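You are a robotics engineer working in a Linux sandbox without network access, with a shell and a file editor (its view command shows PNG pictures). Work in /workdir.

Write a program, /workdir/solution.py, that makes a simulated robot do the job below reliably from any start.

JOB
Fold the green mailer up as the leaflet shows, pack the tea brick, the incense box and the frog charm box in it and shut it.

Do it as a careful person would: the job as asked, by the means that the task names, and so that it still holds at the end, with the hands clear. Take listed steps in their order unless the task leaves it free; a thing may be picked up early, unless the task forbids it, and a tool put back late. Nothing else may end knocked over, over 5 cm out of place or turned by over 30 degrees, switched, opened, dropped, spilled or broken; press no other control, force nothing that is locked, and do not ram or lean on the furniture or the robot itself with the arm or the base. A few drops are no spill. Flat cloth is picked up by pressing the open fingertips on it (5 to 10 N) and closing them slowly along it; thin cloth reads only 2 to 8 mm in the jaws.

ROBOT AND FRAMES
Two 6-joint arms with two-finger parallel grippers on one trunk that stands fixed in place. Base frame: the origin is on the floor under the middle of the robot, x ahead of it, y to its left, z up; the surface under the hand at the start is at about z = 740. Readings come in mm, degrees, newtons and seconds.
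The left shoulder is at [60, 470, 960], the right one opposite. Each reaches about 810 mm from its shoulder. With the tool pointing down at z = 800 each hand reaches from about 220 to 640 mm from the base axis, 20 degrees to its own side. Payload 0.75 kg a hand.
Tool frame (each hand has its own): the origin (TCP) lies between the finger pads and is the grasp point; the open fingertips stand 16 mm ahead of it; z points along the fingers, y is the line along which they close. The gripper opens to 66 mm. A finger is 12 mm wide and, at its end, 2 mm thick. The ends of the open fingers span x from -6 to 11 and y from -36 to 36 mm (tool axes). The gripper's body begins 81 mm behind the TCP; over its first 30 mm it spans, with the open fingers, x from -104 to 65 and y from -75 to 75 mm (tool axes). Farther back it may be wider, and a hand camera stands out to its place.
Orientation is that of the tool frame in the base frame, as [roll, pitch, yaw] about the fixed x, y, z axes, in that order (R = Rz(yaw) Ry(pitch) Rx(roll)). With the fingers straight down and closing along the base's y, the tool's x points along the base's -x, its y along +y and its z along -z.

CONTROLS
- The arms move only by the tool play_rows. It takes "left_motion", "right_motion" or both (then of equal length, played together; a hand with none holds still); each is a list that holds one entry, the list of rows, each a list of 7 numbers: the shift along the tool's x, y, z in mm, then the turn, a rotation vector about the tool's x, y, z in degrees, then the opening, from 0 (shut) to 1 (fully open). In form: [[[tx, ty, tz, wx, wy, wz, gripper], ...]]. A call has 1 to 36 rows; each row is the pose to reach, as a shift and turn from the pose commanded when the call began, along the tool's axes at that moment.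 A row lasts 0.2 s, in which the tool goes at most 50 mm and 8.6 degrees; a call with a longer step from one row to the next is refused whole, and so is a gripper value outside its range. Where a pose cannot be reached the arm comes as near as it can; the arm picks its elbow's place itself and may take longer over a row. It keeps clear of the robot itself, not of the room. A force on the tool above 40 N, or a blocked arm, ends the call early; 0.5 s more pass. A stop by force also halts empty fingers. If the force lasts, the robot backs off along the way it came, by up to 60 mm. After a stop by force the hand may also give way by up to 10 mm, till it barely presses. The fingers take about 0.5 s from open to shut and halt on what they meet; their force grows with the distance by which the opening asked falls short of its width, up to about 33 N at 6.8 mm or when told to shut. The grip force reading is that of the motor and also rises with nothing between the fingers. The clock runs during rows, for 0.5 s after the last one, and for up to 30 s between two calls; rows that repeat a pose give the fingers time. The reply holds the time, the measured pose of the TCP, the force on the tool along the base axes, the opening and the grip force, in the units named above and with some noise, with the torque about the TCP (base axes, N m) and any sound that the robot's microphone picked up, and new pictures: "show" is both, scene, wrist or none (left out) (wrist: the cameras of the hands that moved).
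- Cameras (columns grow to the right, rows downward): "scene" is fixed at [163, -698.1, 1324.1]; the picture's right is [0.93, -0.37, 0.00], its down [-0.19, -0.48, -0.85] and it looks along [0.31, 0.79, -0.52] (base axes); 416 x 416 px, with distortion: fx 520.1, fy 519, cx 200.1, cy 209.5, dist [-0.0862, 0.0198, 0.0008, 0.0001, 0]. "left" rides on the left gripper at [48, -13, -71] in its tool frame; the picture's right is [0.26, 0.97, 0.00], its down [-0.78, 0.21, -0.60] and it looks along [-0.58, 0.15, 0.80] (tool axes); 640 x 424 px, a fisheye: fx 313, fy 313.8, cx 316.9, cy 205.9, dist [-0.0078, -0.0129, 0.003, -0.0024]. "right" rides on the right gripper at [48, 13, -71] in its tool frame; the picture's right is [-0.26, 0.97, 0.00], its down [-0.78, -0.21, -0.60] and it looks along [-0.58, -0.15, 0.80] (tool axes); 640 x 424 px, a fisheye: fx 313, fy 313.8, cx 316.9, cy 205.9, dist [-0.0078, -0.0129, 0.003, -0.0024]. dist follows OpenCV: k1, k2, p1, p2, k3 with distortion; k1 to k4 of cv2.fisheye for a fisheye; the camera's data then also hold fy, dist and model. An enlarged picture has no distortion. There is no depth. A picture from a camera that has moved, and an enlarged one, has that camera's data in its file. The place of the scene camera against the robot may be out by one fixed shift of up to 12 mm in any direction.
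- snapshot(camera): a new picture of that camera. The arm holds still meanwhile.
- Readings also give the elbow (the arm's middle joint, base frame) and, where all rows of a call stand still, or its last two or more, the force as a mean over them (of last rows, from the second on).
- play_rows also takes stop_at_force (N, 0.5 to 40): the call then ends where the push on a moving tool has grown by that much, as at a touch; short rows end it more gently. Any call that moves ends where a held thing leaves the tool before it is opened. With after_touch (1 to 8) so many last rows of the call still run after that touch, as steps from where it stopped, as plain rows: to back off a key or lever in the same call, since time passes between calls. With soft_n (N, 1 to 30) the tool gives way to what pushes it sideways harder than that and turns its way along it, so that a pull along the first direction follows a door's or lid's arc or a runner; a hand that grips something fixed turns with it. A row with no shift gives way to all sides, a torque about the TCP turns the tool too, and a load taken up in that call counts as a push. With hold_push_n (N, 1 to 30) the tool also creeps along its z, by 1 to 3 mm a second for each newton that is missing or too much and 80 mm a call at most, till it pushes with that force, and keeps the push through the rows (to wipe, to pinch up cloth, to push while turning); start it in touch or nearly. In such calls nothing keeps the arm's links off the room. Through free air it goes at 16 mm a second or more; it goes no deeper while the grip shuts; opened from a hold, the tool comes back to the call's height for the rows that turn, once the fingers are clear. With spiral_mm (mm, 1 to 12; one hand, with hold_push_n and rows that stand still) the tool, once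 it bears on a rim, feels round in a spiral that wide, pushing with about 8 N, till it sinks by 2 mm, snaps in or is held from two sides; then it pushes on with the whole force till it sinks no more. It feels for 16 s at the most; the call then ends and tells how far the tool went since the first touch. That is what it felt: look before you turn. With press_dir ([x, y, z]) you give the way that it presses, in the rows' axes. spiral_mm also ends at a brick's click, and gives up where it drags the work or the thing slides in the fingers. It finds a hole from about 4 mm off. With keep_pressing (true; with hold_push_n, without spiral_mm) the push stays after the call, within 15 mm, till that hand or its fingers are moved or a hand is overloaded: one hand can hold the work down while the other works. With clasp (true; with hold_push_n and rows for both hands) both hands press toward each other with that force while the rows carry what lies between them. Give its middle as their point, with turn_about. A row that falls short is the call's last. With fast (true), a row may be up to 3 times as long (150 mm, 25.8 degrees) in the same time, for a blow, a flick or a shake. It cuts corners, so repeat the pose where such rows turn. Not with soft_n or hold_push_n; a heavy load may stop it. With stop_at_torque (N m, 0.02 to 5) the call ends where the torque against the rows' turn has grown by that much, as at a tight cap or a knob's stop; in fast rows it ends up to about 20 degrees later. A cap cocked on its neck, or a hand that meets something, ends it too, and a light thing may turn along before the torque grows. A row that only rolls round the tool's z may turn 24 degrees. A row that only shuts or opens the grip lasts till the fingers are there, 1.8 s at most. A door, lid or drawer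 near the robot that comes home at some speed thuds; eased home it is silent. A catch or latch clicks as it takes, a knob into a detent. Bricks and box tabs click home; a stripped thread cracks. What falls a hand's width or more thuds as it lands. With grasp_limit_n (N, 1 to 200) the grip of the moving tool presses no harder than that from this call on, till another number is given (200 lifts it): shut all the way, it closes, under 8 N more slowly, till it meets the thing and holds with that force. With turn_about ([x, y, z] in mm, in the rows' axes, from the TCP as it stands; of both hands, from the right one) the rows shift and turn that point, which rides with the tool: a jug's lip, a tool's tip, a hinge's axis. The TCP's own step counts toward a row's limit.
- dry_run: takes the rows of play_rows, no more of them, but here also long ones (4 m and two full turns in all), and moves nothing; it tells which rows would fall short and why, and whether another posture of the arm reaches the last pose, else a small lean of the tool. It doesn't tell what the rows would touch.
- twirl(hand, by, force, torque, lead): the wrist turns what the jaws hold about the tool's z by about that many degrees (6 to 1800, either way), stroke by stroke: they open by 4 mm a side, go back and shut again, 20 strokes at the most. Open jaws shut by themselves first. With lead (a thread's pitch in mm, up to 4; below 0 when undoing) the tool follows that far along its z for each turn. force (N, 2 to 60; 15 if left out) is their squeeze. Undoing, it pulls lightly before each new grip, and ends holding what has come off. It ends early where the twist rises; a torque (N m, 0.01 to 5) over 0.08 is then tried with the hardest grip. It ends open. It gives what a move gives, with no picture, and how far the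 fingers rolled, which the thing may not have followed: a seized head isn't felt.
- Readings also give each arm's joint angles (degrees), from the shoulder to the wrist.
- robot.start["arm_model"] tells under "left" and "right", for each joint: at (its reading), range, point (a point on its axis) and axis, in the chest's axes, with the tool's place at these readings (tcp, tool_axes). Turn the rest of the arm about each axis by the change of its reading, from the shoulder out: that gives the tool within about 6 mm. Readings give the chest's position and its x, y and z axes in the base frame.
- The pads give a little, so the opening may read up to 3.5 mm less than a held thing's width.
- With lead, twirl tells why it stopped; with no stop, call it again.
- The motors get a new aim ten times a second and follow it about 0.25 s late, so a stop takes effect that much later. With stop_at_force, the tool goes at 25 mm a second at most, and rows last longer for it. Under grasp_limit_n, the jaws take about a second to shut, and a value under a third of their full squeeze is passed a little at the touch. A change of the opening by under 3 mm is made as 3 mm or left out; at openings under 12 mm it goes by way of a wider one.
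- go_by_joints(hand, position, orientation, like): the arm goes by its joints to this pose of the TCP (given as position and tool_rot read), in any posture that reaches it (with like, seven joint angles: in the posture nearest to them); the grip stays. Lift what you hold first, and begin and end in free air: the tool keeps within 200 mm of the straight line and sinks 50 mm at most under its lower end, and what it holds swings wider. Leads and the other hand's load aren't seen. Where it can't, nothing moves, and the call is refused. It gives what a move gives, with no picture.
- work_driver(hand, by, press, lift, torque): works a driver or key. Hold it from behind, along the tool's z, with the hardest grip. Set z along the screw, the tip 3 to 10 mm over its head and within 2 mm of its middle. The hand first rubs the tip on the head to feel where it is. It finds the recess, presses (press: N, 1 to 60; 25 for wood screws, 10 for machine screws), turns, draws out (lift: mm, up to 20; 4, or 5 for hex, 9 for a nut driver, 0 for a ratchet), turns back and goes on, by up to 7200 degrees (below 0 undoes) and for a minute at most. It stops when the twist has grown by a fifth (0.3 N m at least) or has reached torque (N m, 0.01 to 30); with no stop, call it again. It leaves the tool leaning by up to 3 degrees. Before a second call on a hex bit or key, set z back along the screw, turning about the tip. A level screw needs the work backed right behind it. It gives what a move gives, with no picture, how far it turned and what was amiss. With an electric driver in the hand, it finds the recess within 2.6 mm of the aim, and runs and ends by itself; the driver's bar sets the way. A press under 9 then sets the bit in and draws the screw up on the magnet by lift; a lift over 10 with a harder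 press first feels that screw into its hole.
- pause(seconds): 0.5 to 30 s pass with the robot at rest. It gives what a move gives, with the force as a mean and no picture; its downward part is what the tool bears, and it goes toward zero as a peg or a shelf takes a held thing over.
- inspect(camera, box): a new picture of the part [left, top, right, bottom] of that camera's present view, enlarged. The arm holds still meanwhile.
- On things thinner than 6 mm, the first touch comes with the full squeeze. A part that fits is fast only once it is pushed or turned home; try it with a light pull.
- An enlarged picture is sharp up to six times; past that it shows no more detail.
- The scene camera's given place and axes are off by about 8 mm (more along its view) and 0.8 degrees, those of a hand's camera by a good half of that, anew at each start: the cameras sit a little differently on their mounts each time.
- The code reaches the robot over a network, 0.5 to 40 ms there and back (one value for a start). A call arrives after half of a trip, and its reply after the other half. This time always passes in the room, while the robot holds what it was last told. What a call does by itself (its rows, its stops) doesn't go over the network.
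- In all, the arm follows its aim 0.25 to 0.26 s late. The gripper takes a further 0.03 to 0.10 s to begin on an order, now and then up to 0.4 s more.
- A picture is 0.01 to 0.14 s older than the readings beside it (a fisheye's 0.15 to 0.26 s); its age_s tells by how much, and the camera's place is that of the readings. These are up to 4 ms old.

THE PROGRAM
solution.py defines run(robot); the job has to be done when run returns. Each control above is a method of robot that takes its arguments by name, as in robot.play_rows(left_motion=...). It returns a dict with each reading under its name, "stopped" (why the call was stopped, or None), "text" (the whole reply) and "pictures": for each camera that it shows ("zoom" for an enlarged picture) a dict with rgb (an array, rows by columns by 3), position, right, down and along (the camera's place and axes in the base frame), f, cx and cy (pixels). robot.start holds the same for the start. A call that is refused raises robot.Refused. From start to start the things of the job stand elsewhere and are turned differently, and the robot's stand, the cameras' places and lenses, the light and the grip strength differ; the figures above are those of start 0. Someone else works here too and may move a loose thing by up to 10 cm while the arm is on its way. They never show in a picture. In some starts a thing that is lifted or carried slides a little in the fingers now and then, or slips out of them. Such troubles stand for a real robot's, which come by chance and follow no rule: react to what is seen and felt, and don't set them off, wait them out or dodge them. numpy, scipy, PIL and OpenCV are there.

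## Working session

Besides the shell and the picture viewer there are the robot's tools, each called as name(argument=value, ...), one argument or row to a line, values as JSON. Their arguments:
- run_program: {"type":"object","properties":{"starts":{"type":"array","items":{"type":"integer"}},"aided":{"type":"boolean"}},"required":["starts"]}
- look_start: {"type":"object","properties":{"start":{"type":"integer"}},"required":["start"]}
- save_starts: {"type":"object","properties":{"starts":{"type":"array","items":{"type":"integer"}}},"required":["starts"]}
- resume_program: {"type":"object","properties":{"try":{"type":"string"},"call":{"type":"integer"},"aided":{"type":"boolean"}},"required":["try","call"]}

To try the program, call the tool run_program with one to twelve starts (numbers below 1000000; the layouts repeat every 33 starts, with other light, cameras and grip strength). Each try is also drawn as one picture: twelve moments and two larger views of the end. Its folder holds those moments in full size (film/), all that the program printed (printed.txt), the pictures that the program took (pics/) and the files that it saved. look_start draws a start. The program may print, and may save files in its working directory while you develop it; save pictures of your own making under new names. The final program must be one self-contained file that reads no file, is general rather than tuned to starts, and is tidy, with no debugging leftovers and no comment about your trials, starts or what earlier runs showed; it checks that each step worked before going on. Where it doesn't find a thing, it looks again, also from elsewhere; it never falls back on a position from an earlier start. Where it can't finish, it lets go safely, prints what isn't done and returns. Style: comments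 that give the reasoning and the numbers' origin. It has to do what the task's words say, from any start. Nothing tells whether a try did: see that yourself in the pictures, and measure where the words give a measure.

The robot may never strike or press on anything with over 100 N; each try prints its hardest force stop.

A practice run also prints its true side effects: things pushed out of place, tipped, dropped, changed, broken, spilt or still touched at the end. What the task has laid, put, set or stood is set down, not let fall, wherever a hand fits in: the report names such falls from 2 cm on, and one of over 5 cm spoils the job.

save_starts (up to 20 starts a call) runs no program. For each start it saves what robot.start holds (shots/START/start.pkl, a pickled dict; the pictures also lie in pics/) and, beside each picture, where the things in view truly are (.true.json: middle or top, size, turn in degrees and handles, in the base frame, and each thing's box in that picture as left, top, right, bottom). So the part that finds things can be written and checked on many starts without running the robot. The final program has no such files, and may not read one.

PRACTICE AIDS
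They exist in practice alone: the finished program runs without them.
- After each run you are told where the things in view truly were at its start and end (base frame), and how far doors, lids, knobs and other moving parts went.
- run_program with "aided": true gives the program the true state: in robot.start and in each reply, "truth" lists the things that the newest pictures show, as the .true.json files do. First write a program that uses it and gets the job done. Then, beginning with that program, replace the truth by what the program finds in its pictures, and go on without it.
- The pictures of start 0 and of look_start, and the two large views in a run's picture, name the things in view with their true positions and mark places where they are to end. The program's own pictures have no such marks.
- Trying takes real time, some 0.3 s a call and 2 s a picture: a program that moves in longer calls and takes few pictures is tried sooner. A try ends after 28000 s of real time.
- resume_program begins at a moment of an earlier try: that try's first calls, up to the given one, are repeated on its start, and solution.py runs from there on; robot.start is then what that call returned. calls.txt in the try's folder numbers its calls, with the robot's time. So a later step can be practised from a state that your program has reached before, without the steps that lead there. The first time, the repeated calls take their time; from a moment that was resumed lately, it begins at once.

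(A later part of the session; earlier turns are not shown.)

```bash
cd /workdir; cat tmp/cal.py; ls runs/006_start14 runs/006_start9 | head -30; tail -40 runs/006_start14/solution.py; cat tmp/map.py
```

```text
exec(open('/workdir/dev/env.py').read())
out={}
for run,c,M in[('006_start9',V(341,-35,740),rz(1.3)),('006_start14',V(336,28,740),rz(7.3))]:
  L=load(run)
  for h in HANDS:
    K=Kin(L[0],h); D=[]; E=[]; qprev=joints(L[0],h); fkerr=[]
    for d in L:
        if d['tag']=='hold' and np.abs(joints(d,h)-qprev).max()>5:
            q=joints(d,h); qc,e=K.ik(d['cmd'][h][0],d['cmd'][h][1],q); E.append(np.r_[qc-q,q-qprev,q]); qprev=q
            fkerr.append(K.fk(q)[0]-d[h+'_position'])
        p=(d.get('pictures') or {}).get(h)
        if p is None: continue
        x,n,e,sd=fit_cam(p,c,M)
        if n>120 and e<0.4: D.append((joints(d['last'],h),p,x,sd,d['last']))
    E=np.array(E); out[run,h]=(K,D,E)
    print(run,h,len(D),'fk err',np.abs(fkerr).mean(0))
    for j in range(6):
        up=E[:,6+j]>4; dn=E[:,6+j]<-4
        print(' j',j,'up %.2f±%.2f dn %.2f±%.2f'%(E[up,j].mean(),E[up,j].std(),E[dn,j].mean(),E[dn,j].std()),end=';')
    print()
pickle.dump({k:v[1:] for k,v in out.items()},open('tmp/cal.pkl','wb'))
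runs/006_start14:
calls.txt
film
film.png
log.pkl
pics
printed.txt
solution.py

runs/006_start9:
calls.txt
film
film.png
log.pkl
pics
printed.txt
solution.py
        R=np.eye(3); t=np.zeros(3); A=[];P=[]
        for j in range(6):
            A.append(R@s.ax[j]); P.append(R@s.pt[j]+t)
            a=np.radians(q[j]-s.at[j]); Q=np.eye(3)+np.sin(a)*s.K[j]+(1-np.cos(a))*s.K2[j]
            t=t+R@(s.pt[j]-Q@s.pt[j]); R=R@Q
        return R@s.p0+t,R@s.R0,np.array(A),np.array(P)
    def fk(s,q): return s.chain(q)[:2]
    def jac(s,q):
        p,R,A,P=s.chain(q); return np.vstack([np.cross(A,p-P).T*np.pi/180,A.T])
    def ik(s,p,R,q,it=40):
        q=np.array(q,float)
        for _ in range(it):
            pc,Rc,A,P=s.chain(q); e=np.r_[p-pc,3*vr(R@Rc.T)]
            if np.abs(e).max()<0.02: break
            J=np.vstack([np.cross(A,pc-P).T*np.pi/180,3*A.T])
            d=np.linalg.solve(J.T@J+0.02*np.eye(6),J.T@e); q=np.clip(q+d/max(1,np.abs(d).max()/20),s.rng[:,0],s.rng[:,1])
        return q,np.abs(e).max()
def joints(r,h): return np.array(r[h+'_joint angles'],float)[JIDX]
def tool(az,tilt,roll=0):
    """fingers point to azimuth az, tilt degrees off straight down; roll 0: they close sideways, fisheye underneath"""
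    return rz(az)@ry(-tilt)@DOWN@rz(roll)
def run(robot):
    g=Rig(robot); rng=np.random.default_rng(1)
    try:
        c,M=g.mailer()
        for h,sg in(('left',1),('right',-1)):
            o='right' if h=='left' else 'left'; K=Kin(robot.start,h)
            g.go(**{o:(V(330,-sg*450,1000),DOWN,1)},tag='park')
            for gr in(0,0.5,1):
                g.go(**{h:[(c+V(30,sg*40,100),DOWN,gr)]*4},tag='grip'); g.snap(h,'grip')
            n=0
            while n<24:
                p=c+V(rng.uniform(-90,110),sg*rng.uniform(-60,160),rng.uniform(50,160))
                az=-sg*rng.uniform(20,130); R=tool(az,rng.uniform(5,55),sg*rng.uniform(-100,100))
                q,e=K.ik(p,R,joints(g.last,h))
                cam=p+R@V(48,-13*sg,-71); al=R@V(-.58,.15*sg,.8); d=c+V(50,0,0)-cam
                if e>0.1 or q[2]<25 or q[4]<15 or q[4]>115 or al@d/np.linalg.norm(d)<0.85 or (p-200*R[:,2])[0]<230: continue
                g.go(**{h:(p,R,1)},tag='mv',v=30,w=7); g.go(**{h:[(p,R,1)]*2},tag='hold'); g.snap(h,'cal'); n+=1
            g.go(**{h:(c+V(0,sg*150,200),DOWN,1)},tag='mv')
    finally: g.save()
exec(open('/workdir/dev/env.py').read())
S=0.28; X,Y=np.meshgrid(np.arange(850,50,-1/S),np.arange(650,-600,-1/S),indexing='ij'); P=np.c_[X.ravel(),Y.ravel(),np.full(X.size,740)]
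ims=[]
for s in range(33):
    pic=pickle.load(open(f'shots/{s}/start.pkl','rb'))['pictures']['scene']; uv=project(pic,P).astype(np.float32)
    im=cv2.remap(pic['rgb'],uv[:,0].reshape(X.shape),uv[:,1].reshape(X.shape),cv2.INTER_LINEAR)
    for x in(200,400,600): cv2.line(im,(0,int((850-x)*S)),(999,int((850-x)*S)),(255,0,0),1)
    for y in(-400,0,400): cv2.line(im,(int((650-y)*S),0),(int((650-y)*S),999),(255,0,0),1)
    cv2.putText(im,str(s),(3,15),0,.5,(255,255,0),2); ims.append(im)
ims+=[ims[0]*0]*2
Image.fromarray(np.vstack([np.hstack(ims[i:i+5]) for i in range(0,35,5)])).save('tmp/s.png')
```

```bash
mkdir -p /workdir/src && cd /workdir/src && cat > a_math.py <<'EOF'
import itertools

import cv2
import numpy as np
from scipy.optimize import least_squares
from scipy.spatial.transform import Rotation

# Units are mm, degrees and newtons throughout.
X, Y, UP = np.eye(3)
NONE = np.zeros(3)
TABLE = 740.0


class Trouble(Exception):
    """A step did not work; the text says what is amiss."""


def vec(*numbers):
    return np.array(numbers, float)


def sin(angle):
    return np.sin(np.radians(angle))


def cos(angle):
    return np.cos(np.radians(angle))


def atan2(y, x):
    return np.degrees(np.arctan2(y, x))


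def wrap(angle):
    return (angle + 180) % 360 - 180


def norm(v):
    return float(np.linalg.norm(v))


def turn(vector):
    return Rotation.from_rotvec(np.radians(vector)).as_matrix()


def turn_of(matrix):
    return np.degrees(Rotation.from_matrix(matrix).as_rotvec())


def ry(angle):
    c, s = cos(angle), sin(angle)
    return np.array([[c, 0, s], [0, 1, 0], [-s, 0, c]])


def rz(angle):
    c, s = cos(angle), sin(angle)
    return np.array([[c, -s, 0], [s, c, 0], [0, 0, 1]])


def upright(yaw, lean_x=0, lean_y=0):
    """A tool that points down with its camera looking toward `yaw` (it closes across that way),
    then leant so that the wrist goes toward +x and +y by the given angles."""
    return turn([-lean_y, lean_x, 0]) @ rz(yaw) @ ry(180)


def steps(first, last, most):
    """Values after `first` up to `last`, at most `most` apart."""
    return np.linspace(first, last, int(np.ceil(abs(last - first) / most - 1e-9)) + 1)[1:]


EOF
cat > b_arm.py <<'EOF'
# ---------------------------------------------------------------------------------------------------------------
# Arms and hands

# The hand in its tool frame, measured in the cameras' pictures. A finger tapers: for each z, its least and
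# greatest x and its thickness. The blocks are the finger rail, the motor, the two cameras and the wrist.
TIP = vec(3.5, 0, 16)
FINGER = np.array([(-72, -23, 24, 31), (-62, -23, 24, 31), (-50, -31, 32, 27), (-41, -27, 28, 26), (-29, -22, 21, 23),
                   (-14, -14.5, 16, 16.5), (4, -6, 11, 8), (10, -2.5, 8, 4.5), (16, .5, 6.5, 1.5)])
BLOCKS = np.array([[(-30, -79, -98), (30, 79, -72)], [(-42, -36, -135), (35, 36, -72)],
                   [(35, -24, -92), (63, 24, -70)], [(-118, -23, -130), (-75, 23, -97)],
                   [(-85, -20, -136), (-40, 20, -110)], [(-30, -30, -230), (30, 30, -135)]], float)
# The trunk's deck overhangs the near edge of the table: how far it juts out, and its lower and upper side.
DECK = (175, 815, 855)


def block_points(low, high, spacing=12):
    axes = [np.linspace(a, b, int((b - a) / spacing) + 2) for a, b in zip(low, high)]
    points = np.stack(np.meshgrid(*axes, indexing='ij'), -1).reshape(-1, 3)
    return points[((points == low) | (points == high)).any(1)]


BODY_POINTS = np.vstack([block_points(*block) for block in BLOCKS])
FINGER_POINTS = np.array([(x, y, z) for z, a, b, t in FINGER for x in np.linspace(a, b, 4) for y in (0, t / 2, t)])


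def hand_points(tcp, axes, grip):
    finger = FINGER_POINTS + 33 * grip * Y
    return np.vstack([finger, finger * [1, -1, 1], BODY_POINTS]) @ axes.T + tcp


def hand_distance(tcp, axes, grip, points):
    """How near the given points come to a hand; 0 or less where one is inside it."""
    local = (points - tcp) @ axes
    local = local[np.abs(local + 90 * UP).max(1) < 190]
    if not len(local):
        return 60.0
    outside = np.maximum(BLOCKS[:, 0, None] - local, local - BLOCKS[:, 1, None])
    body = np.sqrt((np.maximum(outside, 0) ** 2).sum(-1)).min()
    x, y, z = local[:, 0], np.abs(local[:, 1]) - 33 * grip, local[:, 2]
    low, high, thick = (np.interp(z, FINGER[:, 0], FINGER[:, k]) for k in (1, 2, 3))
    gaps = np.c_[.9 * np.maximum(low - x, x - high), np.maximum(-y, .9 * (y - thick)), np.maximum(z - 16, -72 - z)]
    return min(body, np.linalg.norm(np.maximum(gaps, 0), axis=1).min(), 60.0)


def deck_distance(points):
    front, low, high = DECK
    above = np.maximum(points[:, 2] - high, low - points[:, 2])
    return np.hypot(np.maximum(points[:, 0] - front, 0), np.maximum(above, 0)).min()


class Arm:
    """One arm: its kinematics, its calibration and what it was last told."""

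    REAL = [0, 1, 3, 4, 5, 6]  # the third of the seven joints listed is fixed

    def __init__(self, start, name):
        model = start['arm_model'][name]
        points = np.array(model['point'])[self.REAL]
        self.name, self.sign = name, 1 if name == 'left' else -1
        self.limits = np.array(model['range'])[self.REAL]
        self.shoulder = points[1] + np.round(start['chest position'])
        upper = points[2] - points[1]
        self.upper, self.fore = norm(upper), norm(points[4] - points[2])
        self.reach = norm(model['tcp'] - points[4])
        self.kink = atan2(norm(upper[:2]), upper[2]) - model['at'][1]
        # What the readings are off by: six joint zeros, the arm's foot, the camera's place and its turn.
        self.errors = np.zeros(15)
        self.read(start)
        self.goal, self.sent = self.q.copy(), self.q.copy()
        self.grip, self.push, self.heading = self.gap / 66, NONE, np.zeros(6)

    def chain(self, q):
        """TCP, tool axes, and a point and the axis of each joint."""
        waist = rz(-self.sign * q[0])
        forearm = waist @ ry(q[1] + q[2])
        rolled = forearm @ rz(-self.sign * q[3])
        tool = rolled @ ry(q[4]) @ rz(-self.sign * q[5])
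        elbow = self.shoulder + self.upper * waist @ vec(sin(q[1] + self.kink), 0, cos(q[1] + self.kink))
        wrist = elbow + self.fore * forearm[:, 2]
        points = np.array([self.shoulder, self.shoulder, elbow, wrist, wrist, wrist])
        axes = np.array([-self.sign * UP, waist[:, 1], waist[:, 1], -self.sign * forearm[:, 2], rolled[:, 1],
                         -self.sign * tool[:, 2]])
        return wrist + self.reach * tool[:, 2], tool, points, axes

    def jacobian(self, q):
        tcp, _, points, axes = self.chain(q)
        return np.vstack([np.radians(np.cross(axes, tcp - points).T), axes.T])

    def read(self, reply):
        """Take the readings over. The pose is given more finely than the joints, so it refines them."""
        if self.name + '_position' not in reply:
            return
        q = np.array(reply[self.name + '_joint angles'])[self.REAL]
        tcp, tool = self.chain(q)[:2]
        seen = Rotation.from_euler('xyz', reply[self.name + '_tool_rot'], degrees=True).as_matrix()
        miss = np.r_[reply[self.name + '_position'] - tcp, turn_of(seen @ tool.T)]
        weight = vec(10, 10, 10, 20, 20, 20)
        system = np.vstack([self.jacobian(q) * weight[:, None], 30 * np.eye(6)])
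        self.q = q + np.linalg.lstsq(system, np.r_[miss * weight, np.zeros(6)], rcond=None)[0]
        self.gap = reply[self.name + '_finger_gap']
        self.force = np.array(reply[self.name + '_wrist_force'])

    def pose(self, q, errors=None):
        """Where the TCP and its axes truly are when the joints read q."""
        errors = self.errors if errors is None else errors
        tcp, tool = self.chain(q + errors[:6])[:2]
        return tcp + errors[6:9], tool

    def postures(self, tcp, tool):
        """The joint readings that give this true pose: none, or the wrist bent either way."""
        to_wrist = tcp - self.errors[6:9] - self.reach * tool[:, 2] - self.shoulder
        span, bearing = norm(to_wrist), atan2(to_wrist[1], to_wrist[0])
        if span > self.upper + self.fore - 2 or span < 100:
            return []
        slope = atan2(norm(to_wrist[:2]), to_wrist[2])
        upper = slope - np.degrees(np.arccos((self.upper ** 2 + span ** 2 - self.fore ** 2) / (2 * self.upper * span)))
        fore = slope + np.degrees(np.arccos((self.fore ** 2 + span ** 2 - self.upper ** 2) / (2 * self.fore * span)))
        rest = (rz(bearing) @ ry(fore)).T @ tool
        roll, bend = atan2(rest[1, 2], rest[0, 2]), atan2(norm(rest[:2, 2]), rest[2, 2])
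        spin = atan2(rest[2, 1], -rest[2, 0])
        found = [vec(-self.sign * bearing, upper - self.kink, fore - upper + self.kink, -self.sign * wrap(roll + half),
                     way * bend, -self.sign * wrap(spin + half)) - self.errors[:6] for half, way in ((0, 1), (180, -1))]
        return [q for q in found if self.margin(q) > 1]

    def margin(self, q):
        return min((q - self.limits[:, 0]).min(), (self.limits[:, 1] - q).min())

    def ease(self, q):
        """Degrees to spare before a joint's stop, or the stretched elbow or wrist, where control gets poor."""
        return min(self.margin(q) + 15, abs(q[4]), q[2] - self.kink)

    def command(self, q):
        """The joints to ask for so that the soft arm comes to rest at q and exerts self.push.

        Sag, friction band and stiffness (N m per degree) are fitted to the gap between commands and readings.
        """
        tcp, _, points, axes = self.chain(q)
        at_wrist, at_tcp = (-(np.cross(p - points, UP) * axes).sum(1) for p in (points[4], tcp))
        sag = vec(0, -1.22 * at_wrist[1] / 400, -.33 * at_wrist[2] / 250, -.0023 * at_tcp[3], -.001 * at_tcp[4], 0)
        band = vec(.18, 1.05 * at_wrist[1] / 400, .4 * at_wrist[2] / 250, .15, .25, .15)
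        torque = np.cross(axes, tcp - points) @ self.push / 1000
        return q + sag + band * self.heading + torque / vec(2.5, 3.4, 4, 1.3, 1.4, .5)

    def camera(self, picture, q, errors=None):
        """A picture of the hand's camera, with the camera put where it truly was."""
        errors = self.errors if errors is None else errors
        (read_at, read_axes), (at, axes) = self.chain(q)[:2], self.pose(q, errors)
        change = axes @ turn(errors[12:]) @ read_axes.T
        place = at + axes @ (read_axes.T @ (picture['position'] - read_at) + errors[9:12])
        return dict(picture, position=place, **{k: change @ picture[k] for k in ('right', 'down', 'along')})


EOF
cat > c_card.py <<'EOF'
# ---------------------------------------------------------------------------------------------------------------
# The mailer
#
# Its frame has the origin on the table under the middle of the base, x toward the lid and y to the left. The
# die-cut was measured in enlarged pictures of the flat blank. The card is 3 mm thick and hinges about its middle.

CARD = 3.0
WALL, LID, TUCK, TUCK_END = 50.5, 117.6, 215.0, 277.7  # creases and end along x
EAR, WING, SIDE, TOP, INNER, INNER_END = 84.9, 77.1, 88.3, 155.2, 162.1, 228.1  # and along y


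def both(half):
    return half + [(x, -y) for x, y in half[::-1]]


def mirrored(outline, x=1, y=1):
    return [(a * x, b * y) for a, b in outline][::x * y]


def die_cut():
    """For each panel: the one it hangs on, the way from that to it, its crease's distance that way, its outline."""
    ear = [(116, EAR), (114.6, 106.7), (99.8, 132.1), (58, 132.1), (54.1, 128.2), (53.8, EAR)]
    wing = [(210.2, WING), (189.2, 135.8), (162, 135.8), (138.9, 115.7), (126.6, 99.5), (121.3, 85.1), (120.3, WING)]
    panels = {
        'base': (None, X, 0, both([(WALL, SIDE), (-WALL, SIDE)])),
        'front': ('base', -X, WALL, both([(-WALL, 86), (-117.8, 86), (-117.8, 10.8), (-110, 7.7), (-107, 2)])),
        'back': ('base', X, WALL, both([(LID, 86), (WALL, 86)])),
        'lid': ('back', X, LID, both([(TUCK, 78.1), (LID, 78.1)])),
        'tuck': ('lid', X, TUCK, both([(TUCK_END, 51.1), (274.6, 61.4), (266.3, 69.6), (255.8, 72.8), (TUCK, 72.8)]))}
    for s in (1, -1):
        panels['front ear', s] = ('front', s * Y, EAR, mirrored(ear, -1, s))
        panels['back ear', s] = ('back', s * Y, EAR, mirrored(ear, 1, s))
        panels['wing', s] = ('lid', s * Y, WING, mirrored(wing, 1, s))
        panels['side', s] = ('base', s * Y, SIDE, mirrored([(52, SIDE), (52, TOP), (-52, TOP), (-52, SIDE)], 1, s))
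        panels['top', s] = (('side', s), s * Y, TOP, mirrored([(48, TOP), (48, INNER), (-48, INNER), (-48, TOP)], 1, s))
        panels['inner', s] = (('top', s), s * Y, INNER, mirrored(
            [(48, INNER), (45, INNER_END), (9, INNER_END), (8, 231.2), (-8, 231.2), (-9, INNER_END), (-45, INNER_END),
             (-48, INNER)], 1, s))
    return {name: (parent, way, crease, np.c_[outline, np.full(len(outline), CARD / 2)])
            for name, (parent, way, crease, outline) in panels.items()}


def fill(outline, spacing=7):
    """Points over a flat panel and along its edges."""
    low, high = outline.min(0), outline.max(0)
    contour = outline[:, :2].astype(np.float32)
    inside = [(x, y, CARD / 2) for x in np.arange(low[0], high[0], spacing) for y in np.arange(low[1], high[1], spacing)
              if cv2.pointPolygonTest(contour, (x, y), False) > 0]
    edges = [np.linspace(a, b, int(norm(b - a) / spacing) + 2) for a, b in zip(outline, np.roll(outline, -1, 0))]
    return np.vstack([np.reshape(inside, (-1, 3))] + edges)


PANELS = die_cut()
PANEL_POINTS = {name: fill(panel[3]) for name, panel in PANELS.items()}


class Mailer:
    """Where the mailer lies and how far each crease is folded."""

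    def __init__(self, x, y, yaw, folds=()):
        self.x, self.y, self.yaw = x, y, yaw
        self.folds = {**dict.fromkeys(PANELS, 0.0), **dict(folds)}

    @property
    def origin(self):
        return vec(self.x, self.y, TABLE)

    def changed(self, changes):
        """A copy with other values for 'x', 'y', 'yaw' or folds."""
        place = [changes.get(k, getattr(self, k)) for k in ('x', 'y', 'yaw')]
        return Mailer(*place, {name: changes.get(name, fold) for name, fold in self.folds.items()})

    def value(self, key):
        return self.folds[key] if key in self.folds else getattr(self, key)

    def placements(self):
        """For each panel the turn and shift that take it from the flat blank to its place in the base frame."""
        placed = {None: (rz(self.yaw), self.origin)}
        for name, (parent, way, crease, _) in PANELS.items():
            axes, shift = placed[parent]
            hinge, fold = way * crease + UP * CARD / 2, turn(np.cross(way, UP) * self.folds[name])
            placed[name] = axes @ fold, shift + axes @ (hinge - fold @ hinge)
        return placed

    def cloud(self, without=()):
        placed = self.placements()
        return np.vstack([points @ placed[name][0].T + placed[name][1] for name, points in PANEL_POINTS.items()
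                          if name not in without])


EOF
cat > /workdir/tmp/t1.py <<'EOF'
import pickle
for f in('a_math','b_arm','c_card'): exec(open(f'/workdir/src/{f}.py').read())
np.set_printoptions(precision=2,suppress=True,linewidth=200)
L=pickle.load(open('/workdir/runs/006_start9/log.pkl','rb'))
for h in('left','right'):
    a=Arm(L[0],h); print(a.upper,a.fore,a.reach,a.kink,a.shoulder); E=[];E2=[]
    for d in L:
        if h+'_position' not in d: continue
        q=np.array(d[h+'_joint angles'])[a.REAL]; p,R=a.chain(q)[:2]; E.append(p-d[h+'_position'])
        E2.append(min(np.abs(x-q).max() for x in a.postures(p,R)))
    print(np.mean(E,0),np.std(E,0),max(E2))
print(len(BODY_POINTS),len(Mailer(0,0,0).cloud()))
EOF
python3 /workdir/tmp/t1.py
```

```text
305.86318837022543 300.0105831466617 199.71492182608688 11.231140974970597 [ 60. 470. 960.]
[-0.02 -0.01  0.08] [0.23 0.24 0.26] 1.2434497875801753e-13
305.8806630043815 299.98723306167545 199.71264356569918 11.233307534340069 [  60. -470.  960.]
[-0.06 -0.02 -0.  ] [0.2  0.23 0.2 ] 5.684341886080802e-14
1052 2971
```

```bash
cd /workdir; cat > tmp/views.py <<'EOF'
import pickle
for f in('a_math','b_arm','c_card'): exec(open(f'/workdir/src/{f}.py').read())
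np.set_printoptions(precision=2,suppress=True,linewidth=200)
st=pickle.load(open('shots/14/start.pkl','rb')); a=Arm(st,'left'); rng=np.random.default_rng(0)
CAM=vec(48,-13,-71); AL=vec(-.58,.15,.8)
def camJ(q):
    def f(e):
        p,R=a.pose(q,e); return p+R@(CAM+e[9:12]),R@turn(e[12:])
    p0,R0=f(np.zeros(15)); J=[]
    for k in range(15):
        p,R=f(np.eye(15)[k]*.1); J.append(np.r_[p-p0,4*turn_of(R@R0.T)]/.1)
    return np.array(J).T
def tipJ(q):
    f=lambda e:(lambda p,R:p+R@TIP)(*a.pose(q,e))
    return np.array([(f(np.eye(15)[k]*.1)-f(np.zeros(15)))/.1 for k in range(15)]).T
C=[];T=[]
while len(C)<1500:
    R=upright(rng.uniform(-200,60),rng.uniform(-35,35),rng.uniform(-15,50)); d=rng.uniform(230,340)
    tgt=vec(375,0,740)+np.r_[rng.uniform(-45,45),rng.uniform(-50,70),0]; p=tgt-R@AL*d-R@CAM
    if (R@AL)[2]>-.55: continue
    for q in a.postures(p,R):
        P=hand_points(p,R,1)
        if a.ease(q)>28 and q[4]>0 and P[:,2].min()>815 and deck_distance(P)>45 and P[:,0].max()<570 and P[:,1].min()>-200 and P[:,0].min()>120: C.append((q,camJ(q),p))
while len(T)<200:
    R=upright(rng.uniform(-190,20),rng.uniform(-25,25),rng.uniform(-5,35)); p=vec(rng.uniform(230,430),rng.uniform(-40,230),rng.uniform(755,820))
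    T+=[tipJ(q) for q in a.postures(p,R) if a.ease(q)>20]
W=sum(t.T@t for t in T)/len(T)
H0=np.diag(1/vec(.5,.5,.5,1.5,3,.5,10,10,3,3,3,3,.5,.5,.5)**2)
cost=lambda H:np.sqrt(np.trace(np.linalg.solve(H,W)))
for n in(6,8,10):
    S=list(range(n))
    for it in range(3):
        for i in range(n):
            H=H0+sum(C[k][1].T@C[k][1] for j,k in enumerate(S) if j!=i)
            S[i]=int(np.argmin([cost(H+c[1].T@c[1]) for c in C]))
    print(n,cost(H0+sum(C[k][1].T@C[k][1] for k in S)))
    for k in sorted(S,key=lambda k:C[k][0][5]): print('  ',tuple(int(x) for x in C[k][0].round()),C[k][2].round())
EOF
python3 tmp/views.py
```

```text
6 1.1620859388782054
   (39, 54, 42, 9, 90, -144) [471.  92. 864.]
   (69, 39, 59, -36, 85, -112) [357.  21. 948.]
   (17, 22, 115, 58, 74, -36) [332. 214. 887.]
   (38, 21, 128, 149, 30, 75) [405. 133. 859.]
   (38, 21, 128, 149, 30, 75) [405. 133. 859.]
   (74, 45, 58, -13, 85, 76) [244. -17. 866.]
8 0.995749719967776
   (39, 54, 42, 9, 90, -144) [471.  92. 864.]
   (69, 39, 59, -36, 85, -112) [357.  21. 948.]
   (19, 24, 114, 59, 71, -40) [338. 202. 878.]
   (19, 24, 114, 59, 71, -40) [338. 202. 878.]
   (38, 21, 128, 149, 30, 75) [405. 133. 859.]
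   (38, 21, 128, 149, 30, 75) [405. 133. 859.]
   (74, 45, 58, -13, 85, 76) [244. -17. 866.]
   (74, 45, 58, -13, 85, 76) [244. -17. 866.]
10 0.9011423481846627
   (39, 54, 42, 9, 90, -144) [471.  92. 864.]
   (69, 39, 59, -36, 85, -112) [357.  21. 948.]
   (26, 30, 98, 51, 77, -43) [354. 158. 880.]
   (28, 1, 142, 70, 54, -42) [231. 209. 894.]
   (17, 22, 115, 58, 74, -36) [332. 214. 887.]
   (38, 21, 128, 149, 30, 75) [405. 133. 859.]
   (38, 21, 128, 149, 30, 75) [405. 133. 859.]
   (74, 45, 58, -13, 85, 76) [244. -17. 866.]
   (74, 45, 58, -13, 85, 76) [244. -17. 866.]
   (74, 45, 58, -13, 85, 76) [244. -17. 866.]
```

```bash
cd /workdir/src && cat > d_see.py <<'EOF'
# ---------------------------------------------------------------------------------------------------------------
# Seeing the mailer

def project(picture, points):
    """Pixels of points given in the base frame."""
    offset = np.atleast_2d(points) - picture['position']
    x, y, z = (offset @ picture[k] for k in ('right', 'down', 'along'))
    k = picture.get('dist')
    if picture.get('model') == 'fisheye':
        radius = np.hypot(x, y) + 1e-9
        angle = np.arctan2(radius, z)
        inner = np.minimum(angle, 1.3) ** 2  # the lens's polynomial means nothing outside the picture
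        scale = angle * (1 + inner * (k[0] + inner * (k[1] + inner * (k[2] + inner * k[3])))) / radius
        u, v = x * scale, y * scale
    else:
        u, v = x / np.maximum(z, 1), y / np.maximum(z, 1)
        if k is not None:
            square = np.minimum(u * u + v * v, 1)
            scale = 1 + square * (k[0] + square * k[1])
            u, v = u * scale, v * scale
    return np.c_[picture['f'] * u + picture['cx'], picture.get('fy', picture['f']) * v + picture['cy']]


def developed(picture):
    """The picture with two more layers: how green and how bright each pixel is."""
    rgb = cv2.GaussianBlur(picture['rgb'].astype(np.float32), (0, 0), .7) + 6
    return dict(picture, green=2 * rgb[..., 1] / (rgb[..., 0] + rgb[..., 2]) - 1, bright=rgb.mean(2))


def sample(layer, pixels, outside=-1.):
    pixels = pixels.astype(np.float32)
    rows = pixels.reshape(-1, 1, 2) if pixels.ndim == 2 else pixels
    found = cv2.remap(layer, rows[..., 0], rows[..., 1], cv2.INTER_LINEAR, borderValue=outside)
    return found.reshape(pixels.shape[:-1])


def shifted(picture, change):
    spin = turn(change[3:])
    return dict(picture, position=picture['position'] + change[:3],
                **{k: spin @ picture[k] for k in ('right', 'down', 'along')})


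def search_blank(pictures, cell=4):
    """The flat blank's rough place: the best match of its shape with the green seen on the table."""
    x, y = np.meshgrid(np.arange(-200, 960, cell), np.arange(-640, 640, cell), indexing='ij')
    ground = np.stack([x, y, np.full(x.shape, TABLE + CARD)], -1).reshape(-1, 3)
    votes = np.zeros(x.shape, np.float32)
    for picture in pictures:
        pixels = project(picture, ground).reshape(*x.shape, 2)
        green, bright = sample(picture['green'], pixels), sample(picture['bright'], pixels)
        votes += np.where(green > .25, 1, np.where(bright > 90, -1, 0))  # the dark arms tell nothing
    votes = np.clip(votes / 2, -1, 1)
    half, best = 320 // cell, (-1e9,)
    for yaw in range(-180, 180, 3):
        shape = np.zeros((2 * half + 1,) * 2, np.float32)
        for panel in PANELS.values():
            cv2.fillPoly(shape, [np.int32((panel[3] @ rz(yaw).T)[:, 1::-1] / cell + half + .5)], 1)
        shape = 2 * shape - cv2.dilate(shape, np.ones((13, 13)))
        _, score, _, (column, row) = cv2.minMaxLoc(cv2.matchTemplate(votes, shape, cv2.TM_CCORR) / np.abs(shape).sum())
        best = max(best, (score, x[row + half, 0], y[0, column + half], yaw))
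    return Mailer(*map(float, best[1:])), best[0]


def edge_samples(outline, spacing=3):
    """Points along a panel's edges, and the edges' directions."""
    found = []
    for a, b in zip(outline, np.roll(outline, -1, 0)):
        length = norm(b - a)
        if length > 6:
            along = (b - a) / length
            found += [(a + s * along, along) for s in np.linspace(2, length - 2, int(length / spacing))]
    return np.array(found)


PANEL_EDGES = {name: edge_samples(panel[3]) for name, panel in PANELS.items()}


def skyline(picture, mailer):
    """Where the model's green meets the background: panels, points on the flat blank, pixels, outward normals."""
    mask = np.zeros(picture['green'].shape, np.float32)
    names, flat, pixels, normals = [], [], [], []
    placed = mailer.placements()
    for name in PANELS:
        axes, shift = placed[name]
        face = UP * CARD / 2 * np.sign((picture['position'] - shift) @ axes[:, 2] - CARD / 2)
        points, along = PANEL_EDGES[name][:, 0] + face, PANEL_EDGES[name][:, 1]
        at, ahead, outside = (project(picture, (points + step) @ axes.T + shift)
                              for step in (0, along, np.cross(along, UP)))
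        cv2.fillPoly(mask, [np.int32(at * 8)], 1, shift=3)
        normal = (ahead - at)[:, ::-1] * [1, -1]
        normal *= (np.sign(((outside - at) * normal).sum(1)) / (np.linalg.norm(normal, axis=1) + 1e-9))[:, None]
        names += [list(PANELS).index(name)] * len(at)
        flat.append(points), pixels.append(at), normals.append(normal)
    flat, pixels, normals = map(np.vstack, (flat, pixels, normals))
    across = sample(mask, pixels[:, None] + normals[:, None] * vec(-4, 2.5, 5, 8)[:, None])
    keep = (across[:, 0] > .5) & (np.abs(across[:, 1:]).max(1) < .1)
    return np.array(names)[keep], flat[keep], pixels[keep], normals[keep]


def match_skyline(picture, mailer, span):
    """Pairs points of the model's skyline with the nearest step from green to table within `span` pixels."""
    names, flat, pixels, normals = skyline(picture, mailer)
    is_green = picture['green'] > .25
    if not len(names) or is_green.sum() < 200:
        return names[:0], flat[:0], pixels[:0], normals[:0]
    level, light = np.median(picture['green'][is_green]), np.median(picture['bright'][is_green])
    walk = np.arange(-span - 3, span + 3.1, .5)
    line = pixels[:, None] + normals[:, None] * walk[:, None]
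    green, bright = sample(picture['green'], line) / level, sample(picture['bright'], line) / light
    # Half the card's greenness marks the edge; 3 pixels on it must be neither green nor the dark of a hand.
    step = ((green[:, 6:-7] > .5) & (green[:, 7:-6] <= .5) & (green[:, :-13] > .7) & (green[:, 13:] < .3)
            & (bright[:, 13:] > .8))
    nearest = np.where(step, np.abs(walk[6:-7]), 1e9).argmin(1)
    rows = np.arange(len(names))
    before, after = green[rows, nearest + 6], green[rows, nearest + 7]
    found = pixels + normals * (walk[nearest + 6] + .5 * (before - .5) / np.maximum(before - after, 1e-6))[:, None]
    keep = step.any(1)
    return names[keep], flat[keep], found[keep], normals[keep]


def edge_misses(picture, mailer, matches):
    names, flat, found, normals = matches
    placed = mailer.placements()
    axes, shift = (np.array([placed[name][k] for name in PANELS])[names] for k in (0, 1))
    return ((project(picture, np.einsum('nij,nj->ni', axes, flat) + shift) - found) * normals).sum(1)


def robust_fit(misses, first, span):
    return least_squares(misses, first, loss='soft_l1' if span > 8 else 'cauchy', f_scale=max(.7, span / 6))


def fit_camera(picture, mailer, spans):
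    """The picture with its camera moved so that the model lies on the blank, or None if it won't."""
    change = np.zeros(6)
    for span in spans:
        matches = match_skyline(shifted(picture, change), mailer, span)
        if len(matches[0]) < 80:
            return None
        fit = robust_fit(lambda c: np.r_[edge_misses(shifted(picture, c), mailer, matches), c[:3] / 30, c[3:] / 8],
                         change, span)
        change = fit.x
    return shifted(picture, change) if np.median(np.abs(fit.fun)) < .4 else None


def fit_arms(views, mailer):
    """Finds the arms' errors and the blank's place from views (arm, joints, picture); returns the place and how
    many views of the worse arm agree with it."""
    arms = list({arm.name: arm for arm, _, _ in views}.values())
    # How large each error may be: the wrist sags most, and the foot is tied loosely since only the gap between
    # the two arms matters.
    spread = np.tile([.5, .5, .5, 1.5, 3, .5, 8, 3, 2, 3, 3, 3, .5, .5, .5], len(arms))
    for spans in ((40, 25, 15, 8, 5, 3), (20, 10, 5, 3, 3)):
        fitted = [(arm, q, picture, fit_camera(arm.camera(picture, q), mailer, spans)) for arm, q, picture in views]
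        fitted = [view for view in fitted if view[3]]

        def misses(values):
            errors = dict(zip(arms, values[3:].reshape(-1, 15)))
            spin, origin = rz(values[2] - mailer.yaw), vec(*values[:2], TABLE)
            found = []
            for arm, q, picture, seen in fitted:
                camera = arm.camera(picture, q, errors[arm])
                found += [camera['position'] - origin - spin @ (seen['position'] - mailer.origin),
                          120 * sum(np.cross(spin @ seen[k], camera[k]) for k in ('right', 'down', 'along'))]
            return np.r_[np.ravel(found), values[3:] / spread]

        first = np.r_[mailer.x, mailer.y, mailer.yaw, np.ravel([arm.errors for arm in arms])]
        fit = least_squares(misses, first, loss='soft_l1')
        for arm, errors in zip(arms, fit.x[3:].reshape(-1, 15)):
            arm.errors = errors
        mailer = Mailer(*fit.x[:3])
    agree = np.abs(fit.fun[:6 * len(fitted)]).reshape(-1, 6).max(1) < 4
    return mailer, min(sum(ok and view[0] is arm for ok, view in zip(agree, fitted)) for arm in arms)


EOF
cat > e_move.py <<'EOF'
# ---------------------------------------------------------------------------------------------------------------
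# Moving the hands

class Pose:
    """A hand's pose in the mailer's frame: the point midway between the fingertips, the tool's axes, the opening
    (0 to 1) and the force that the hand is to exert."""

    def __init__(self, at, axes, grip=0., push=NONE):
        self.at, self.axes, self.grip, self.push = np.array(at, float), axes, grip, np.array(push, float)

    def moved(self, step=NONE, **changes):
        return Pose(**{**vars(self), 'at': self.at + step, **changes})

    def turned(self, point, vector):
        spin = turn(vector)
        return Pose(point + spin @ (self.at - point), spin @ self.axes, self.grip, self.push)


def finger_at(point, axes, toward, grip=1., push=NONE):
    """The pose that puts the end of one finger's pad at `point`: the finger that the other lies `toward` from."""
    return Pose(point + axes[:, 1] * np.sign(axes[:, 1] @ toward) * 33 * grip, axes, grip, push)


class Hands:
    """Moves the two hands. Poses are written for the left hand and side; face(-1) mirrors them for the right."""

    PARK = vec(5, -25, 125, 0, 75, 0)  # joints: folded up high over the arm's own side

    def __init__(self, robot):
        self.robot = robot
        self.arms = {1: Arm(robot.start, 'left'), -1: Arm(robot.start, 'right')}
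        self.mailer, self.things = None, {}
        self.face(1)

    def face(self, side):
        self.side, self.mirror = side, np.diag([1., side, 1.])
        self.own, self.other = self.arms[side], self.arms[-side]

    def call(self, control, **arguments):
        reply = getattr(self.robot, control)(**arguments)
        for arm in self.arms.values():
            arm.read(reply)
        return reply

    def photo(self, arm):
        picture = developed(self.call('snapshot', camera=arm.name)['pictures'][arm.name])
        return arm, arm.q.copy(), picture

    @property
    def frame(self):
        return rz(self.mailer.yaw) @ self.mirror

    def to_base(self, pose):
        axes = self.frame @ pose.axes @ self.mirror
        return self.mailer.origin + self.frame @ pose.at - axes @ TIP, axes

    def pose_of(self, arm, q):
        tcp, axes = arm.pose(q)
        return Pose(self.frame.T @ (tcp + axes @ TIP - self.mailer.origin), self.frame.T @ axes @ self.mirror,
                    arm.grip, self.frame.T @ arm.push)

    def where(self, arm):
        return self.pose_of(arm, arm.q)

    def aim(self, arm):
        return self.pose_of(arm, arm.goal)

    def anchor(self, arm):
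        """Rows count from the pose last commanded; a move by joints to where the arm stands makes that known."""
        q = arm.q.copy()
        tcp, axes = arm.chain(q)[:2]
        self.call('go_by_joints', hand=arm.name, position=tcp.tolist(), like=np.insert(q, 2, 0).tolist(),
                  orientation=Rotation.from_matrix(axes).as_euler('xyz', degrees=True).tolist())
        arm.sent, arm.goal, arm.push = q, arm.q.copy(), NONE

    def track(self, arm, poses, speed=15, spin=5, q=None):
        """Rows (joints, opening, force) along straight lines through the poses, from the arm's goal or from q."""
        last, q = (self.aim(arm), arm.goal) if q is None else (poses[0], q)
        rows = []
        for pose in poses:
            change = turn_of(last.axes.T @ pose.axes)
            for k in steps(0, 1, 1 / max(1, norm(pose.at - last.at) / speed, norm(change) / spin)):
                between = Pose(last.at + k * (pose.at - last.at), last.axes @ turn(k * change))
                nearby = [p for p in arm.postures(*self.to_base(between)) if np.abs(p - q).max() < 45]
                if not nearby:
                    raise Trouble(f'the {arm.name} hand cannot reach {between.at.round()}')
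                q = nearby[0]
                rows.append((q, last.grip + k * (pose.grip - last.grip),
                             self.frame @ (last.push + k * (pose.push - last.push))))
            last = pose
        return rows

    def play(self, tracks):
        """Plays rows for one or both arms ({arm: rows}), after checking that the hands miss each other."""
        count = max(map(len, tracks.values()))
        tracks = {arm: rows + rows[-1:] * (count - len(rows)) for arm, rows in tracks.items()}
        for k in range(count):
            states = [tracks[arm][k] if arm in tracks else (arm.goal, arm.grip) for arm in self.arms.values()]
            left, right = [(*arm.pose(state[0]), state[1]) for arm, state in zip(self.arms.values(), states)]
            if hand_distance(*left, hand_points(*right)) < 3:
                raise Trouble('the hands would meet')
        commands = {}
        for arm, rows in tracks.items():
            commands[arm], since = [(arm.sent, arm.grip)], arm.goal.copy()
            for arm.goal, grip, arm.push in rows:
                # Friction opposes the way that each joint last went.
                went = np.abs(arm.goal - since) > .08
                arm.heading[went], since[went] = np.sign(arm.goal - since)[went], arm.goal[went]
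                commands[arm].append((arm.command(arm.goal), grip))
        # A row may go 50 mm and 8.6 degrees; longer ones are split, for both arms alike.
        rows = {arm: [] for arm in tracks}
        for k in range(count):
            ends = [(*arm.chain(c[k][0])[:2], *arm.chain(c[k + 1][0])[:2]) for arm, c in commands.items()]
            parts = max(1, *(max(norm(b - a) / 45, norm(turn_of(m.T @ n)) / 8) for a, m, b, n in ends))
            for arm, c in commands.items():
                rows[arm] += [(c[k][0] + s * (c[k + 1][0] - c[k][0]), c[k + 1][1]) for s in steps(0, 1, 1 / parts)]
        for first in range(0, len(rows[arm]), 36):
            motions = {}
            for arm in rows:
                start, axes = arm.chain(arm.sent)[:2]
                motion = []
                for arm.sent, arm.grip in rows[arm][first:first + 36]:
                    tcp, tool = arm.chain(arm.sent)[:2]
                    motion.append(np.r_[axes.T @ (tcp - start), turn_of(axes.T @ tool), np.clip(arm.grip, 0, 1)].tolist())
                motions[arm.name + '_motion'] = [motion]
            reply = self.call('play_rows', **motions)
            if reply['stopped'] or 'short' in reply['text']:
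                for arm in self.arms.values():
                    self.anchor(arm)
                raise Trouble(f'a move was cut short: {reply["stopped"] or "out of reach"}')

    def go(self, arm, *poses, speed=15, spin=5):
        self.play({arm: self.track(arm, poses, speed, spin)})

    def go_both(self, own, other, speed=15, spin=5):
        self.play({arm: self.track(arm, poses, speed, spin) for arm, poses in ((self.own, own), (self.other, other))})

    def obstacles(self, arm, without=()):
        """Points on all that the arm has to miss: the mailer, the other things and the other arm."""
        other = self.arms[-arm.sign]
        elbow, wrist = other.chain(other.goal)[2][2:4]
        clouds = [hand_points(*other.pose(other.goal), other.grip), *self.things.values()]
        clouds += [np.linspace(elbow, wrist, 15) + 30 * way for way in (X, -X, UP, -UP)]
        return np.vstack(clouds + ([self.mailer.cloud(without)] if self.mailer else []))

    def room(self, arm, q, grip, cloud):
        """The hand's distance from the nearest obstacle, the deck and the table."""
        tcp, axes = arm.pose(q)
        points = hand_points(tcp, axes, grip)
        return min(hand_distance(tcp, axes, grip, cloud), deck_distance(points) - 8, points[:, 2].min() - TABLE)

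    def swing(self, arm, q, grip):
        """Goes to the joints q through free air: directly, else by way of higher or parked postures."""
        cloud, wide = self.obstacles(arm), max(grip, arm.grip)
        need = min(25, *(.7 * self.room(arm, end, wide, cloud) for end in (arm.goal, q)))

        def raised(end, step):
            tcp, axes = arm.pose(end)
            return [p for p in arm.postures(tcp + step, axes) if p[4] * end[4] > 0]

        def leg(a, b):
            pace = np.abs((b - a) * [2.2, 2.2, 1.6, .9, 1, .8]).max()
            return [a + k * (b - a) for k in steps(0, 1, 6 / max(pace, 6))]

        ways = [vec(0, arm.sign * out, up) for up, out in ((50, 0), (100, 30), (60, 100), (170, 80))]
        starts, ends = ([[]] + [raised(end, way) for way in ways] for end in (arm.goal, q))
        routes = sorted(itertools.product(range(5), repeat=2), key=sum)
        for middle, (first, last) in itertools.product(([], [self.PARK]), routes):
            stops = [arm.goal, *starts[first], *middle, *ends[last], q]
            route = [p for a, b in zip(stops, stops[1:]) for p in leg(a, b)]
            if all(self.room(arm, p, arm.grip + (grip - arm.grip) * k / len(route), cloud) >= need
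                   for k, p in enumerate(route)):
                opening = np.linspace(arm.grip, grip, len(route) + 1)[1:]
                return self.play({arm: [(p, g, NONE) for p, g in zip(route, opening)]})
        raise Trouble(f'no free way for the {arm.name} hand')

    def rehearse(self, arm, poses):
        """The best posture for a stroke: degrees to spare along it, and its rows."""
        best = (0, None)
        for q in arm.postures(*self.to_base(poses[0])):
            try:
                rows = self.track(arm, poses, 25, 10, q)
            except Trouble:
                continue
            best = max(best, (min(arm.ease(row[0]) for row in rows), rows), key=lambda option: option[0])
        return best

    def approach(self, arm, poses):
        """Goes to the first of the poses, in the posture that suits the whole stroke."""
        ease, rows = self.rehearse(arm, poses)
        if ease < 8:
            raise Trouble(f'the {arm.name} hand cannot make its stroke')
        self.swing(arm, rows[0][0], poses[0].grip)

    def park(self, arm):
        self.swing(arm, self.PARK, arm.grip)

    def sweep(self, arm, poses):
        """Points on all that the hand passes through in a stroke."""
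        rows = self.rehearse(arm, poses)[1]
        if not rows:
            raise Trouble(f'the {arm.name} hand cannot make its stroke')
        points = np.vstack([hand_points(*arm.pose(q), grip) for q, grip, _ in rows])
        return points[np.unique(np.floor(points / 9), axis=0, return_index=True)[1]]

    def free_poses(self, arm, point, avoid, leans=(0, 12, 24, 34, 42)):
        """Poses of the shut hand on a point of the card, those with the most room and ease first."""
        options = []
        for yaw, lean, way in itertools.product(range(0, 360, 30), leans, range(0, 360, 30)):
            if lean or not way:
                pose = Pose(point, upright(yaw, lean * cos(way), lean * sin(way)))
                tcp, axes = self.to_base(pose)
                for q in arm.postures(tcp, axes):
                    points = hand_points(tcp, axes, 0)
                    if arm.ease(q) > 20 and deck_distance(points) > 22 and points[-len(BODY_POINTS):, 2].min() > TABLE + 12:
                        room = hand_distance(tcp, axes, 0, avoid)
                        options.append((min(room, 35) + .3 * min(arm.ease(q), 45) - .15 * lean, room, pose))
        return [pose for _, room, pose in sorted(options, key=lambda option: -option[0]) if room > 8]


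EOF
cat > z_dev.py <<'EOF'
import pickle, time, traceback
from PIL import Image
np.set_printoptions(precision=1, suppress=True, linewidth=200)
TRUE={'front wall':'front','back wall':'back','lid':'lid','tuck flap':'tuck'}
for _w,_s in(('left',1),('right',-1)):
    for _a,_b in(('front ear','front ear'),('back ear','back ear'),('lid wing','wing'),('outer wall','side'),('wall top','top'),('inner wall','inner')): TRUE[f'{_w} {_a}']=(_b,_s)
def short(k): return k if isinstance(k,str) else ''.join(w[0] for w in k[0].split()).upper()+'-+'[k[1]>0]
class Dev(Job):
    def __init__(s,robot):
        super().__init__(robot); s.log=[]; s.T={}; s.n=0; s.k=0; s.off=np.zeros(3)
        s.scene={k:v for k,v in robot.start.get('pictures',{}).get('scene',{}).items() if k!='rgb'}
        if 'STATE' in globals():
            st=pickle.loads(STATE)
            for k,a in s.arms.items(): a.__dict__.update(st['arms'][k])
            s.__dict__.update(st['rest']); s.mailer=Mailer(*st['mailer']); s.face(s.side)
        s.note(robot.start,'start')
    def mark(s,name):
        m=s.mailer
        st={'arms':{k:a.__dict__ for k,a in s.arms.items()},'mailer':(m.x,m.y,m.yaw,m.folds),'rest':{k:v for k,v in s.__dict__.items() if k not in('robot','arms','own','other','mailer','log')}}
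        pickle.dump(st,open(f'state_{name}.pkl','wb')); open('marks.txt','a').write(f'{name} {s.n}\n')
    def note(s,r,control):
        for t in r.get('truth') or []: s.T[t['name'].replace('green mailer ','')]=dict(t,n=s.n)
        m=s.mailer
        s.log.append(dict(r,control=control,n=s.n,side=s.side,mailer=m and (m.x,m.y,m.yaw,dict(m.folds)),arm={k:dict(q=a.q,goal=a.goal,gap=a.gap,errors=a.errors,grip=a.grip) for k,a in s.arms.items()}))
    def call(s,control,**kw):
        r=super().call(control,**kw); s.n+=1; s.note(r,control)
        odd=[l for l in r['text'].split('\n') if not l.startswith(('left_','right_','chest','time')) and 'joints allow' not in l and l.strip()]
        if odd and control=='play_rows': print('!',s.n,str(odd)[:250])
        return r
    def true_place(s):
        t=s.T['green mailer']; A=[(0,0)]; B=[t['centre'][:2]]
        for n,xy in(('front wall',(-50.5,0)),('back wall',(50.5,0)),('left outer wall',(0,88.3)),('right outer wall',(0,-88.3))):
            if n in s.T and s.T[n]['n']==t['n']: A.append(xy); B.append(s.T[n]['pivot'][:2])
        A=np.array(A,float);B=np.array(B,float)
        return least_squares(lambda x:np.r_[(A@rz(x[2])[:2,:2].T+x[:2]-B).ravel(),wrap(x[2]-t['yaw']-90)],[*B[0],wrap(t['yaw']+90)]).x
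    def true_folds(s,age=99999): return {k:s.T[n]['now'] for n,k in TRUE.items() if n in s.T and s.T[n]['n']>=s.n-age}
    def tie(s):
        p=s.true_place(); m=s.mailer; d=m.yaw-p[2]; s.off=np.r_[vec(m.x,m.y)-rz(d)[:2,:2]@p[:2],d]
    def cheat(s):
        s.show(); p=s.true_place(); xy=rz(s.off[2])[:2,:2]@p[:2]+s.off[:2]; s.mailer=Mailer(*xy,p[2]+s.off[2],s.true_folds())
    def show(s,tag='',at=(40,0,40),mm=230,cams=()):
        P=s.mailer.origin+s.frame@vec(*at); sc=s.scene; uv=project(sc,P)[0]; r=mm*sc['f']/norm(P-sc['position'])
        out=s.call('inspect',camera='scene',box=[int(x) for x in(max(0,uv[0]-r),max(0,uv[1]-r),min(416,uv[0]+r),min(416,uv[1]+r))])
        if not tag: return
        s.k+=1; Image.fromarray(out['pictures']['zoom']['rgb']).save(f'v{s.k:02d}_{tag}.png')
        for a in cams: Image.fromarray(s.photo(a)[2]['rgb']).save(f'v{s.k:02d}_{tag}_{a.name}.png')
        if not s.T: print(tag); return
        t=s.T['green mailer']; miss=lambda a:','.join('%.0f'%x for x in s.where(a).at-s.aim(a).at)
        print(tag,f'own {miss(s.own)} oth {miss(s.other)} m',*['%.0f'%x for x in(*s.true_place(),t['tilt'])],'|',' '.join(f'{short(k)}={v:.0f}' for k,v in s.true_folds(3).items() if abs(v)>1.5))
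    def save(s):
        pickle.dump(s.log,open('log.pkl','wb'))
def run(robot):
    b=Dev(robot)
    try: trial(b)
    except Exception as e:
        print('FAIL',b.n,repr(e)[:200],[f'{f.name}:{f.lineno}' for f in traceback.extract_tb(e.__traceback__)][1:7])
        if b.mailer: b.show('ERR')
    finally: b.save()
EOF
cat > f_job.py <<'EOF'
# ---------------------------------------------------------------------------------------------------------------
# The job

class Job(Hands):
    # Joints from which a hand sees the blank. They differ as much as they can, so that the views tell the
    # errors of the arm's joints apart from those of the camera's mount.
    SURVEY = [(45, 5, 100, 0, 65, -20), (69, 39, 59, -36, 85, -112), (39, 54, 42, 9, 90, -144), (26, 30, 98, 51, 77, -43),
              (28, 1, 142, 70, 54, -42), (38, 21, 128, 149, 30, 75), (74, 45, 58, -13, 85, 76), (60, 5, 95, 0, 75, 40)]

    def survey(self):
        """Looks at the flat blank from many postures, which places it and calibrates both arms against it."""
        for arm in self.arms.values():
            self.anchor(arm)
        self.park(self.arms[-1])
        for _ in range(3):
            views = []
            for arm in self.arms.values():
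                for q in self.SURVEY:
                    self.swing(arm, vec(*q), 1)
                    self.play({arm: [(arm.goal, 1, NONE)] * 2})
                    views.append(self.photo(arm))
                self.park(arm)
            mailer, _ = search_blank([arm.camera(picture, q) for arm, q, picture in views])
            mailer, agreeing = fit_arms(views, mailer)
            if agreeing >= 6:
                self.mailer = mailer
                return views
        raise Trouble('the flat mailer was not found')


EOF
cat > mk.sh <<'EOF'
#!/bin/bash
# mk.sh trial.py  (ST=run/name embeds a marked state);  mk.sh alone builds the final program
cd /workdir/src; cat [a-y]_*.py > ../solution.py
if [ -n "$1" ]; then
  if [ -n "$ST" ]; then d=$(ls -d /workdir/runs/${ST%/*}*|tail -1); python3 -c "print('STATE=',open('$d/state_${ST#*/}.pkl','rb').read())" >> ../solution.py; echo $(basename $d) $(grep "^${ST#*/} " $d/marks.txt); fi
  cat z_dev.py "$@" >> ../solution.py
fi
python3 -m py_compile ../solution.py
EOF
chmod +x mk.sh; cat > t1.py <<'EOF'
def trial(b):
    t=time.process_time(); b.survey(); b.tie(); print('cpu',time.process_time()-t,'off',b.off,b.true_place())
    for a in b.arms.values(): print(a.errors)
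    b.mark('cal')
EOF
./mk.sh t1.py; cat > ../tmp/t2.py <<'EOF'
import pickle,glob
for f in sorted(glob.glob('/workdir/src/[a-y]_*.py')): exec(open(f).read())
np.set_printoptions(precision=0,suppress=True,linewidth=200)
class R: start=pickle.load(open('/workdir/shots/14/start.pkl','rb'))
b=Job(R); a=b.own; print(a.pose(b.PARK)[0])
b.other.goal=b.PARK
def play(tr):
    for arm,rows in tr.items():
        P=[hand_points(*arm.pose(q),g) for q,g,_ in rows]; print(len(rows),'zmin',min(p[:,2].min() for p in P).round(),'deck',round(min(deck_distance(p) for p in P)),'x',min(p[:,0].min() for p in P).round(),max(p[:,0].max() for p in P).round(),'y',min(p[:,1].min() for p in P).round(),arm.pose(rows[-1][0])[0]); arm.goal=rows[-1][0]
b.play=play
for q in b.SURVEY+[b.PARK]: b.swing(a,vec(*q),1)
EOF
python3 ../tmp/t2.py
```

```text
[ 299.  449. 1006.]
10 zmin 960.0 deck 177 x 254.0 455.0 y 47.0 [350. 180. 979.]
13 zmin 930.0 deck 113 x 188.0 431.0 y -83.0 [358.  20. 952.]
11 zmin 842.0 deck 117 x 204.0 551.0 y -76.0 [472.  96. 861.]
15 zmin 837.0 deck 154 x 322.0 559.0 y 26.0 [351. 160. 881.]
12 zmin 848.0 deck 49 x 181.0 505.0 y 132.0 [229. 208. 892.]
16 zmin 822.0 deck 51 x 193.0 431.0 y 98.0 [407. 134. 857.]
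29 zmin 835.0 deck 53 x 150.0 431.0 y -114.0 [246. -17. 870.]
15 zmin 859.0 deck 63 x 172.0 378.0 y -106.0 [ 259.  125. 1003.]
21 zmin 986.0 deck 156 x 199.0 443.0 y 62.0 [ 299.  449. 1006.]
```

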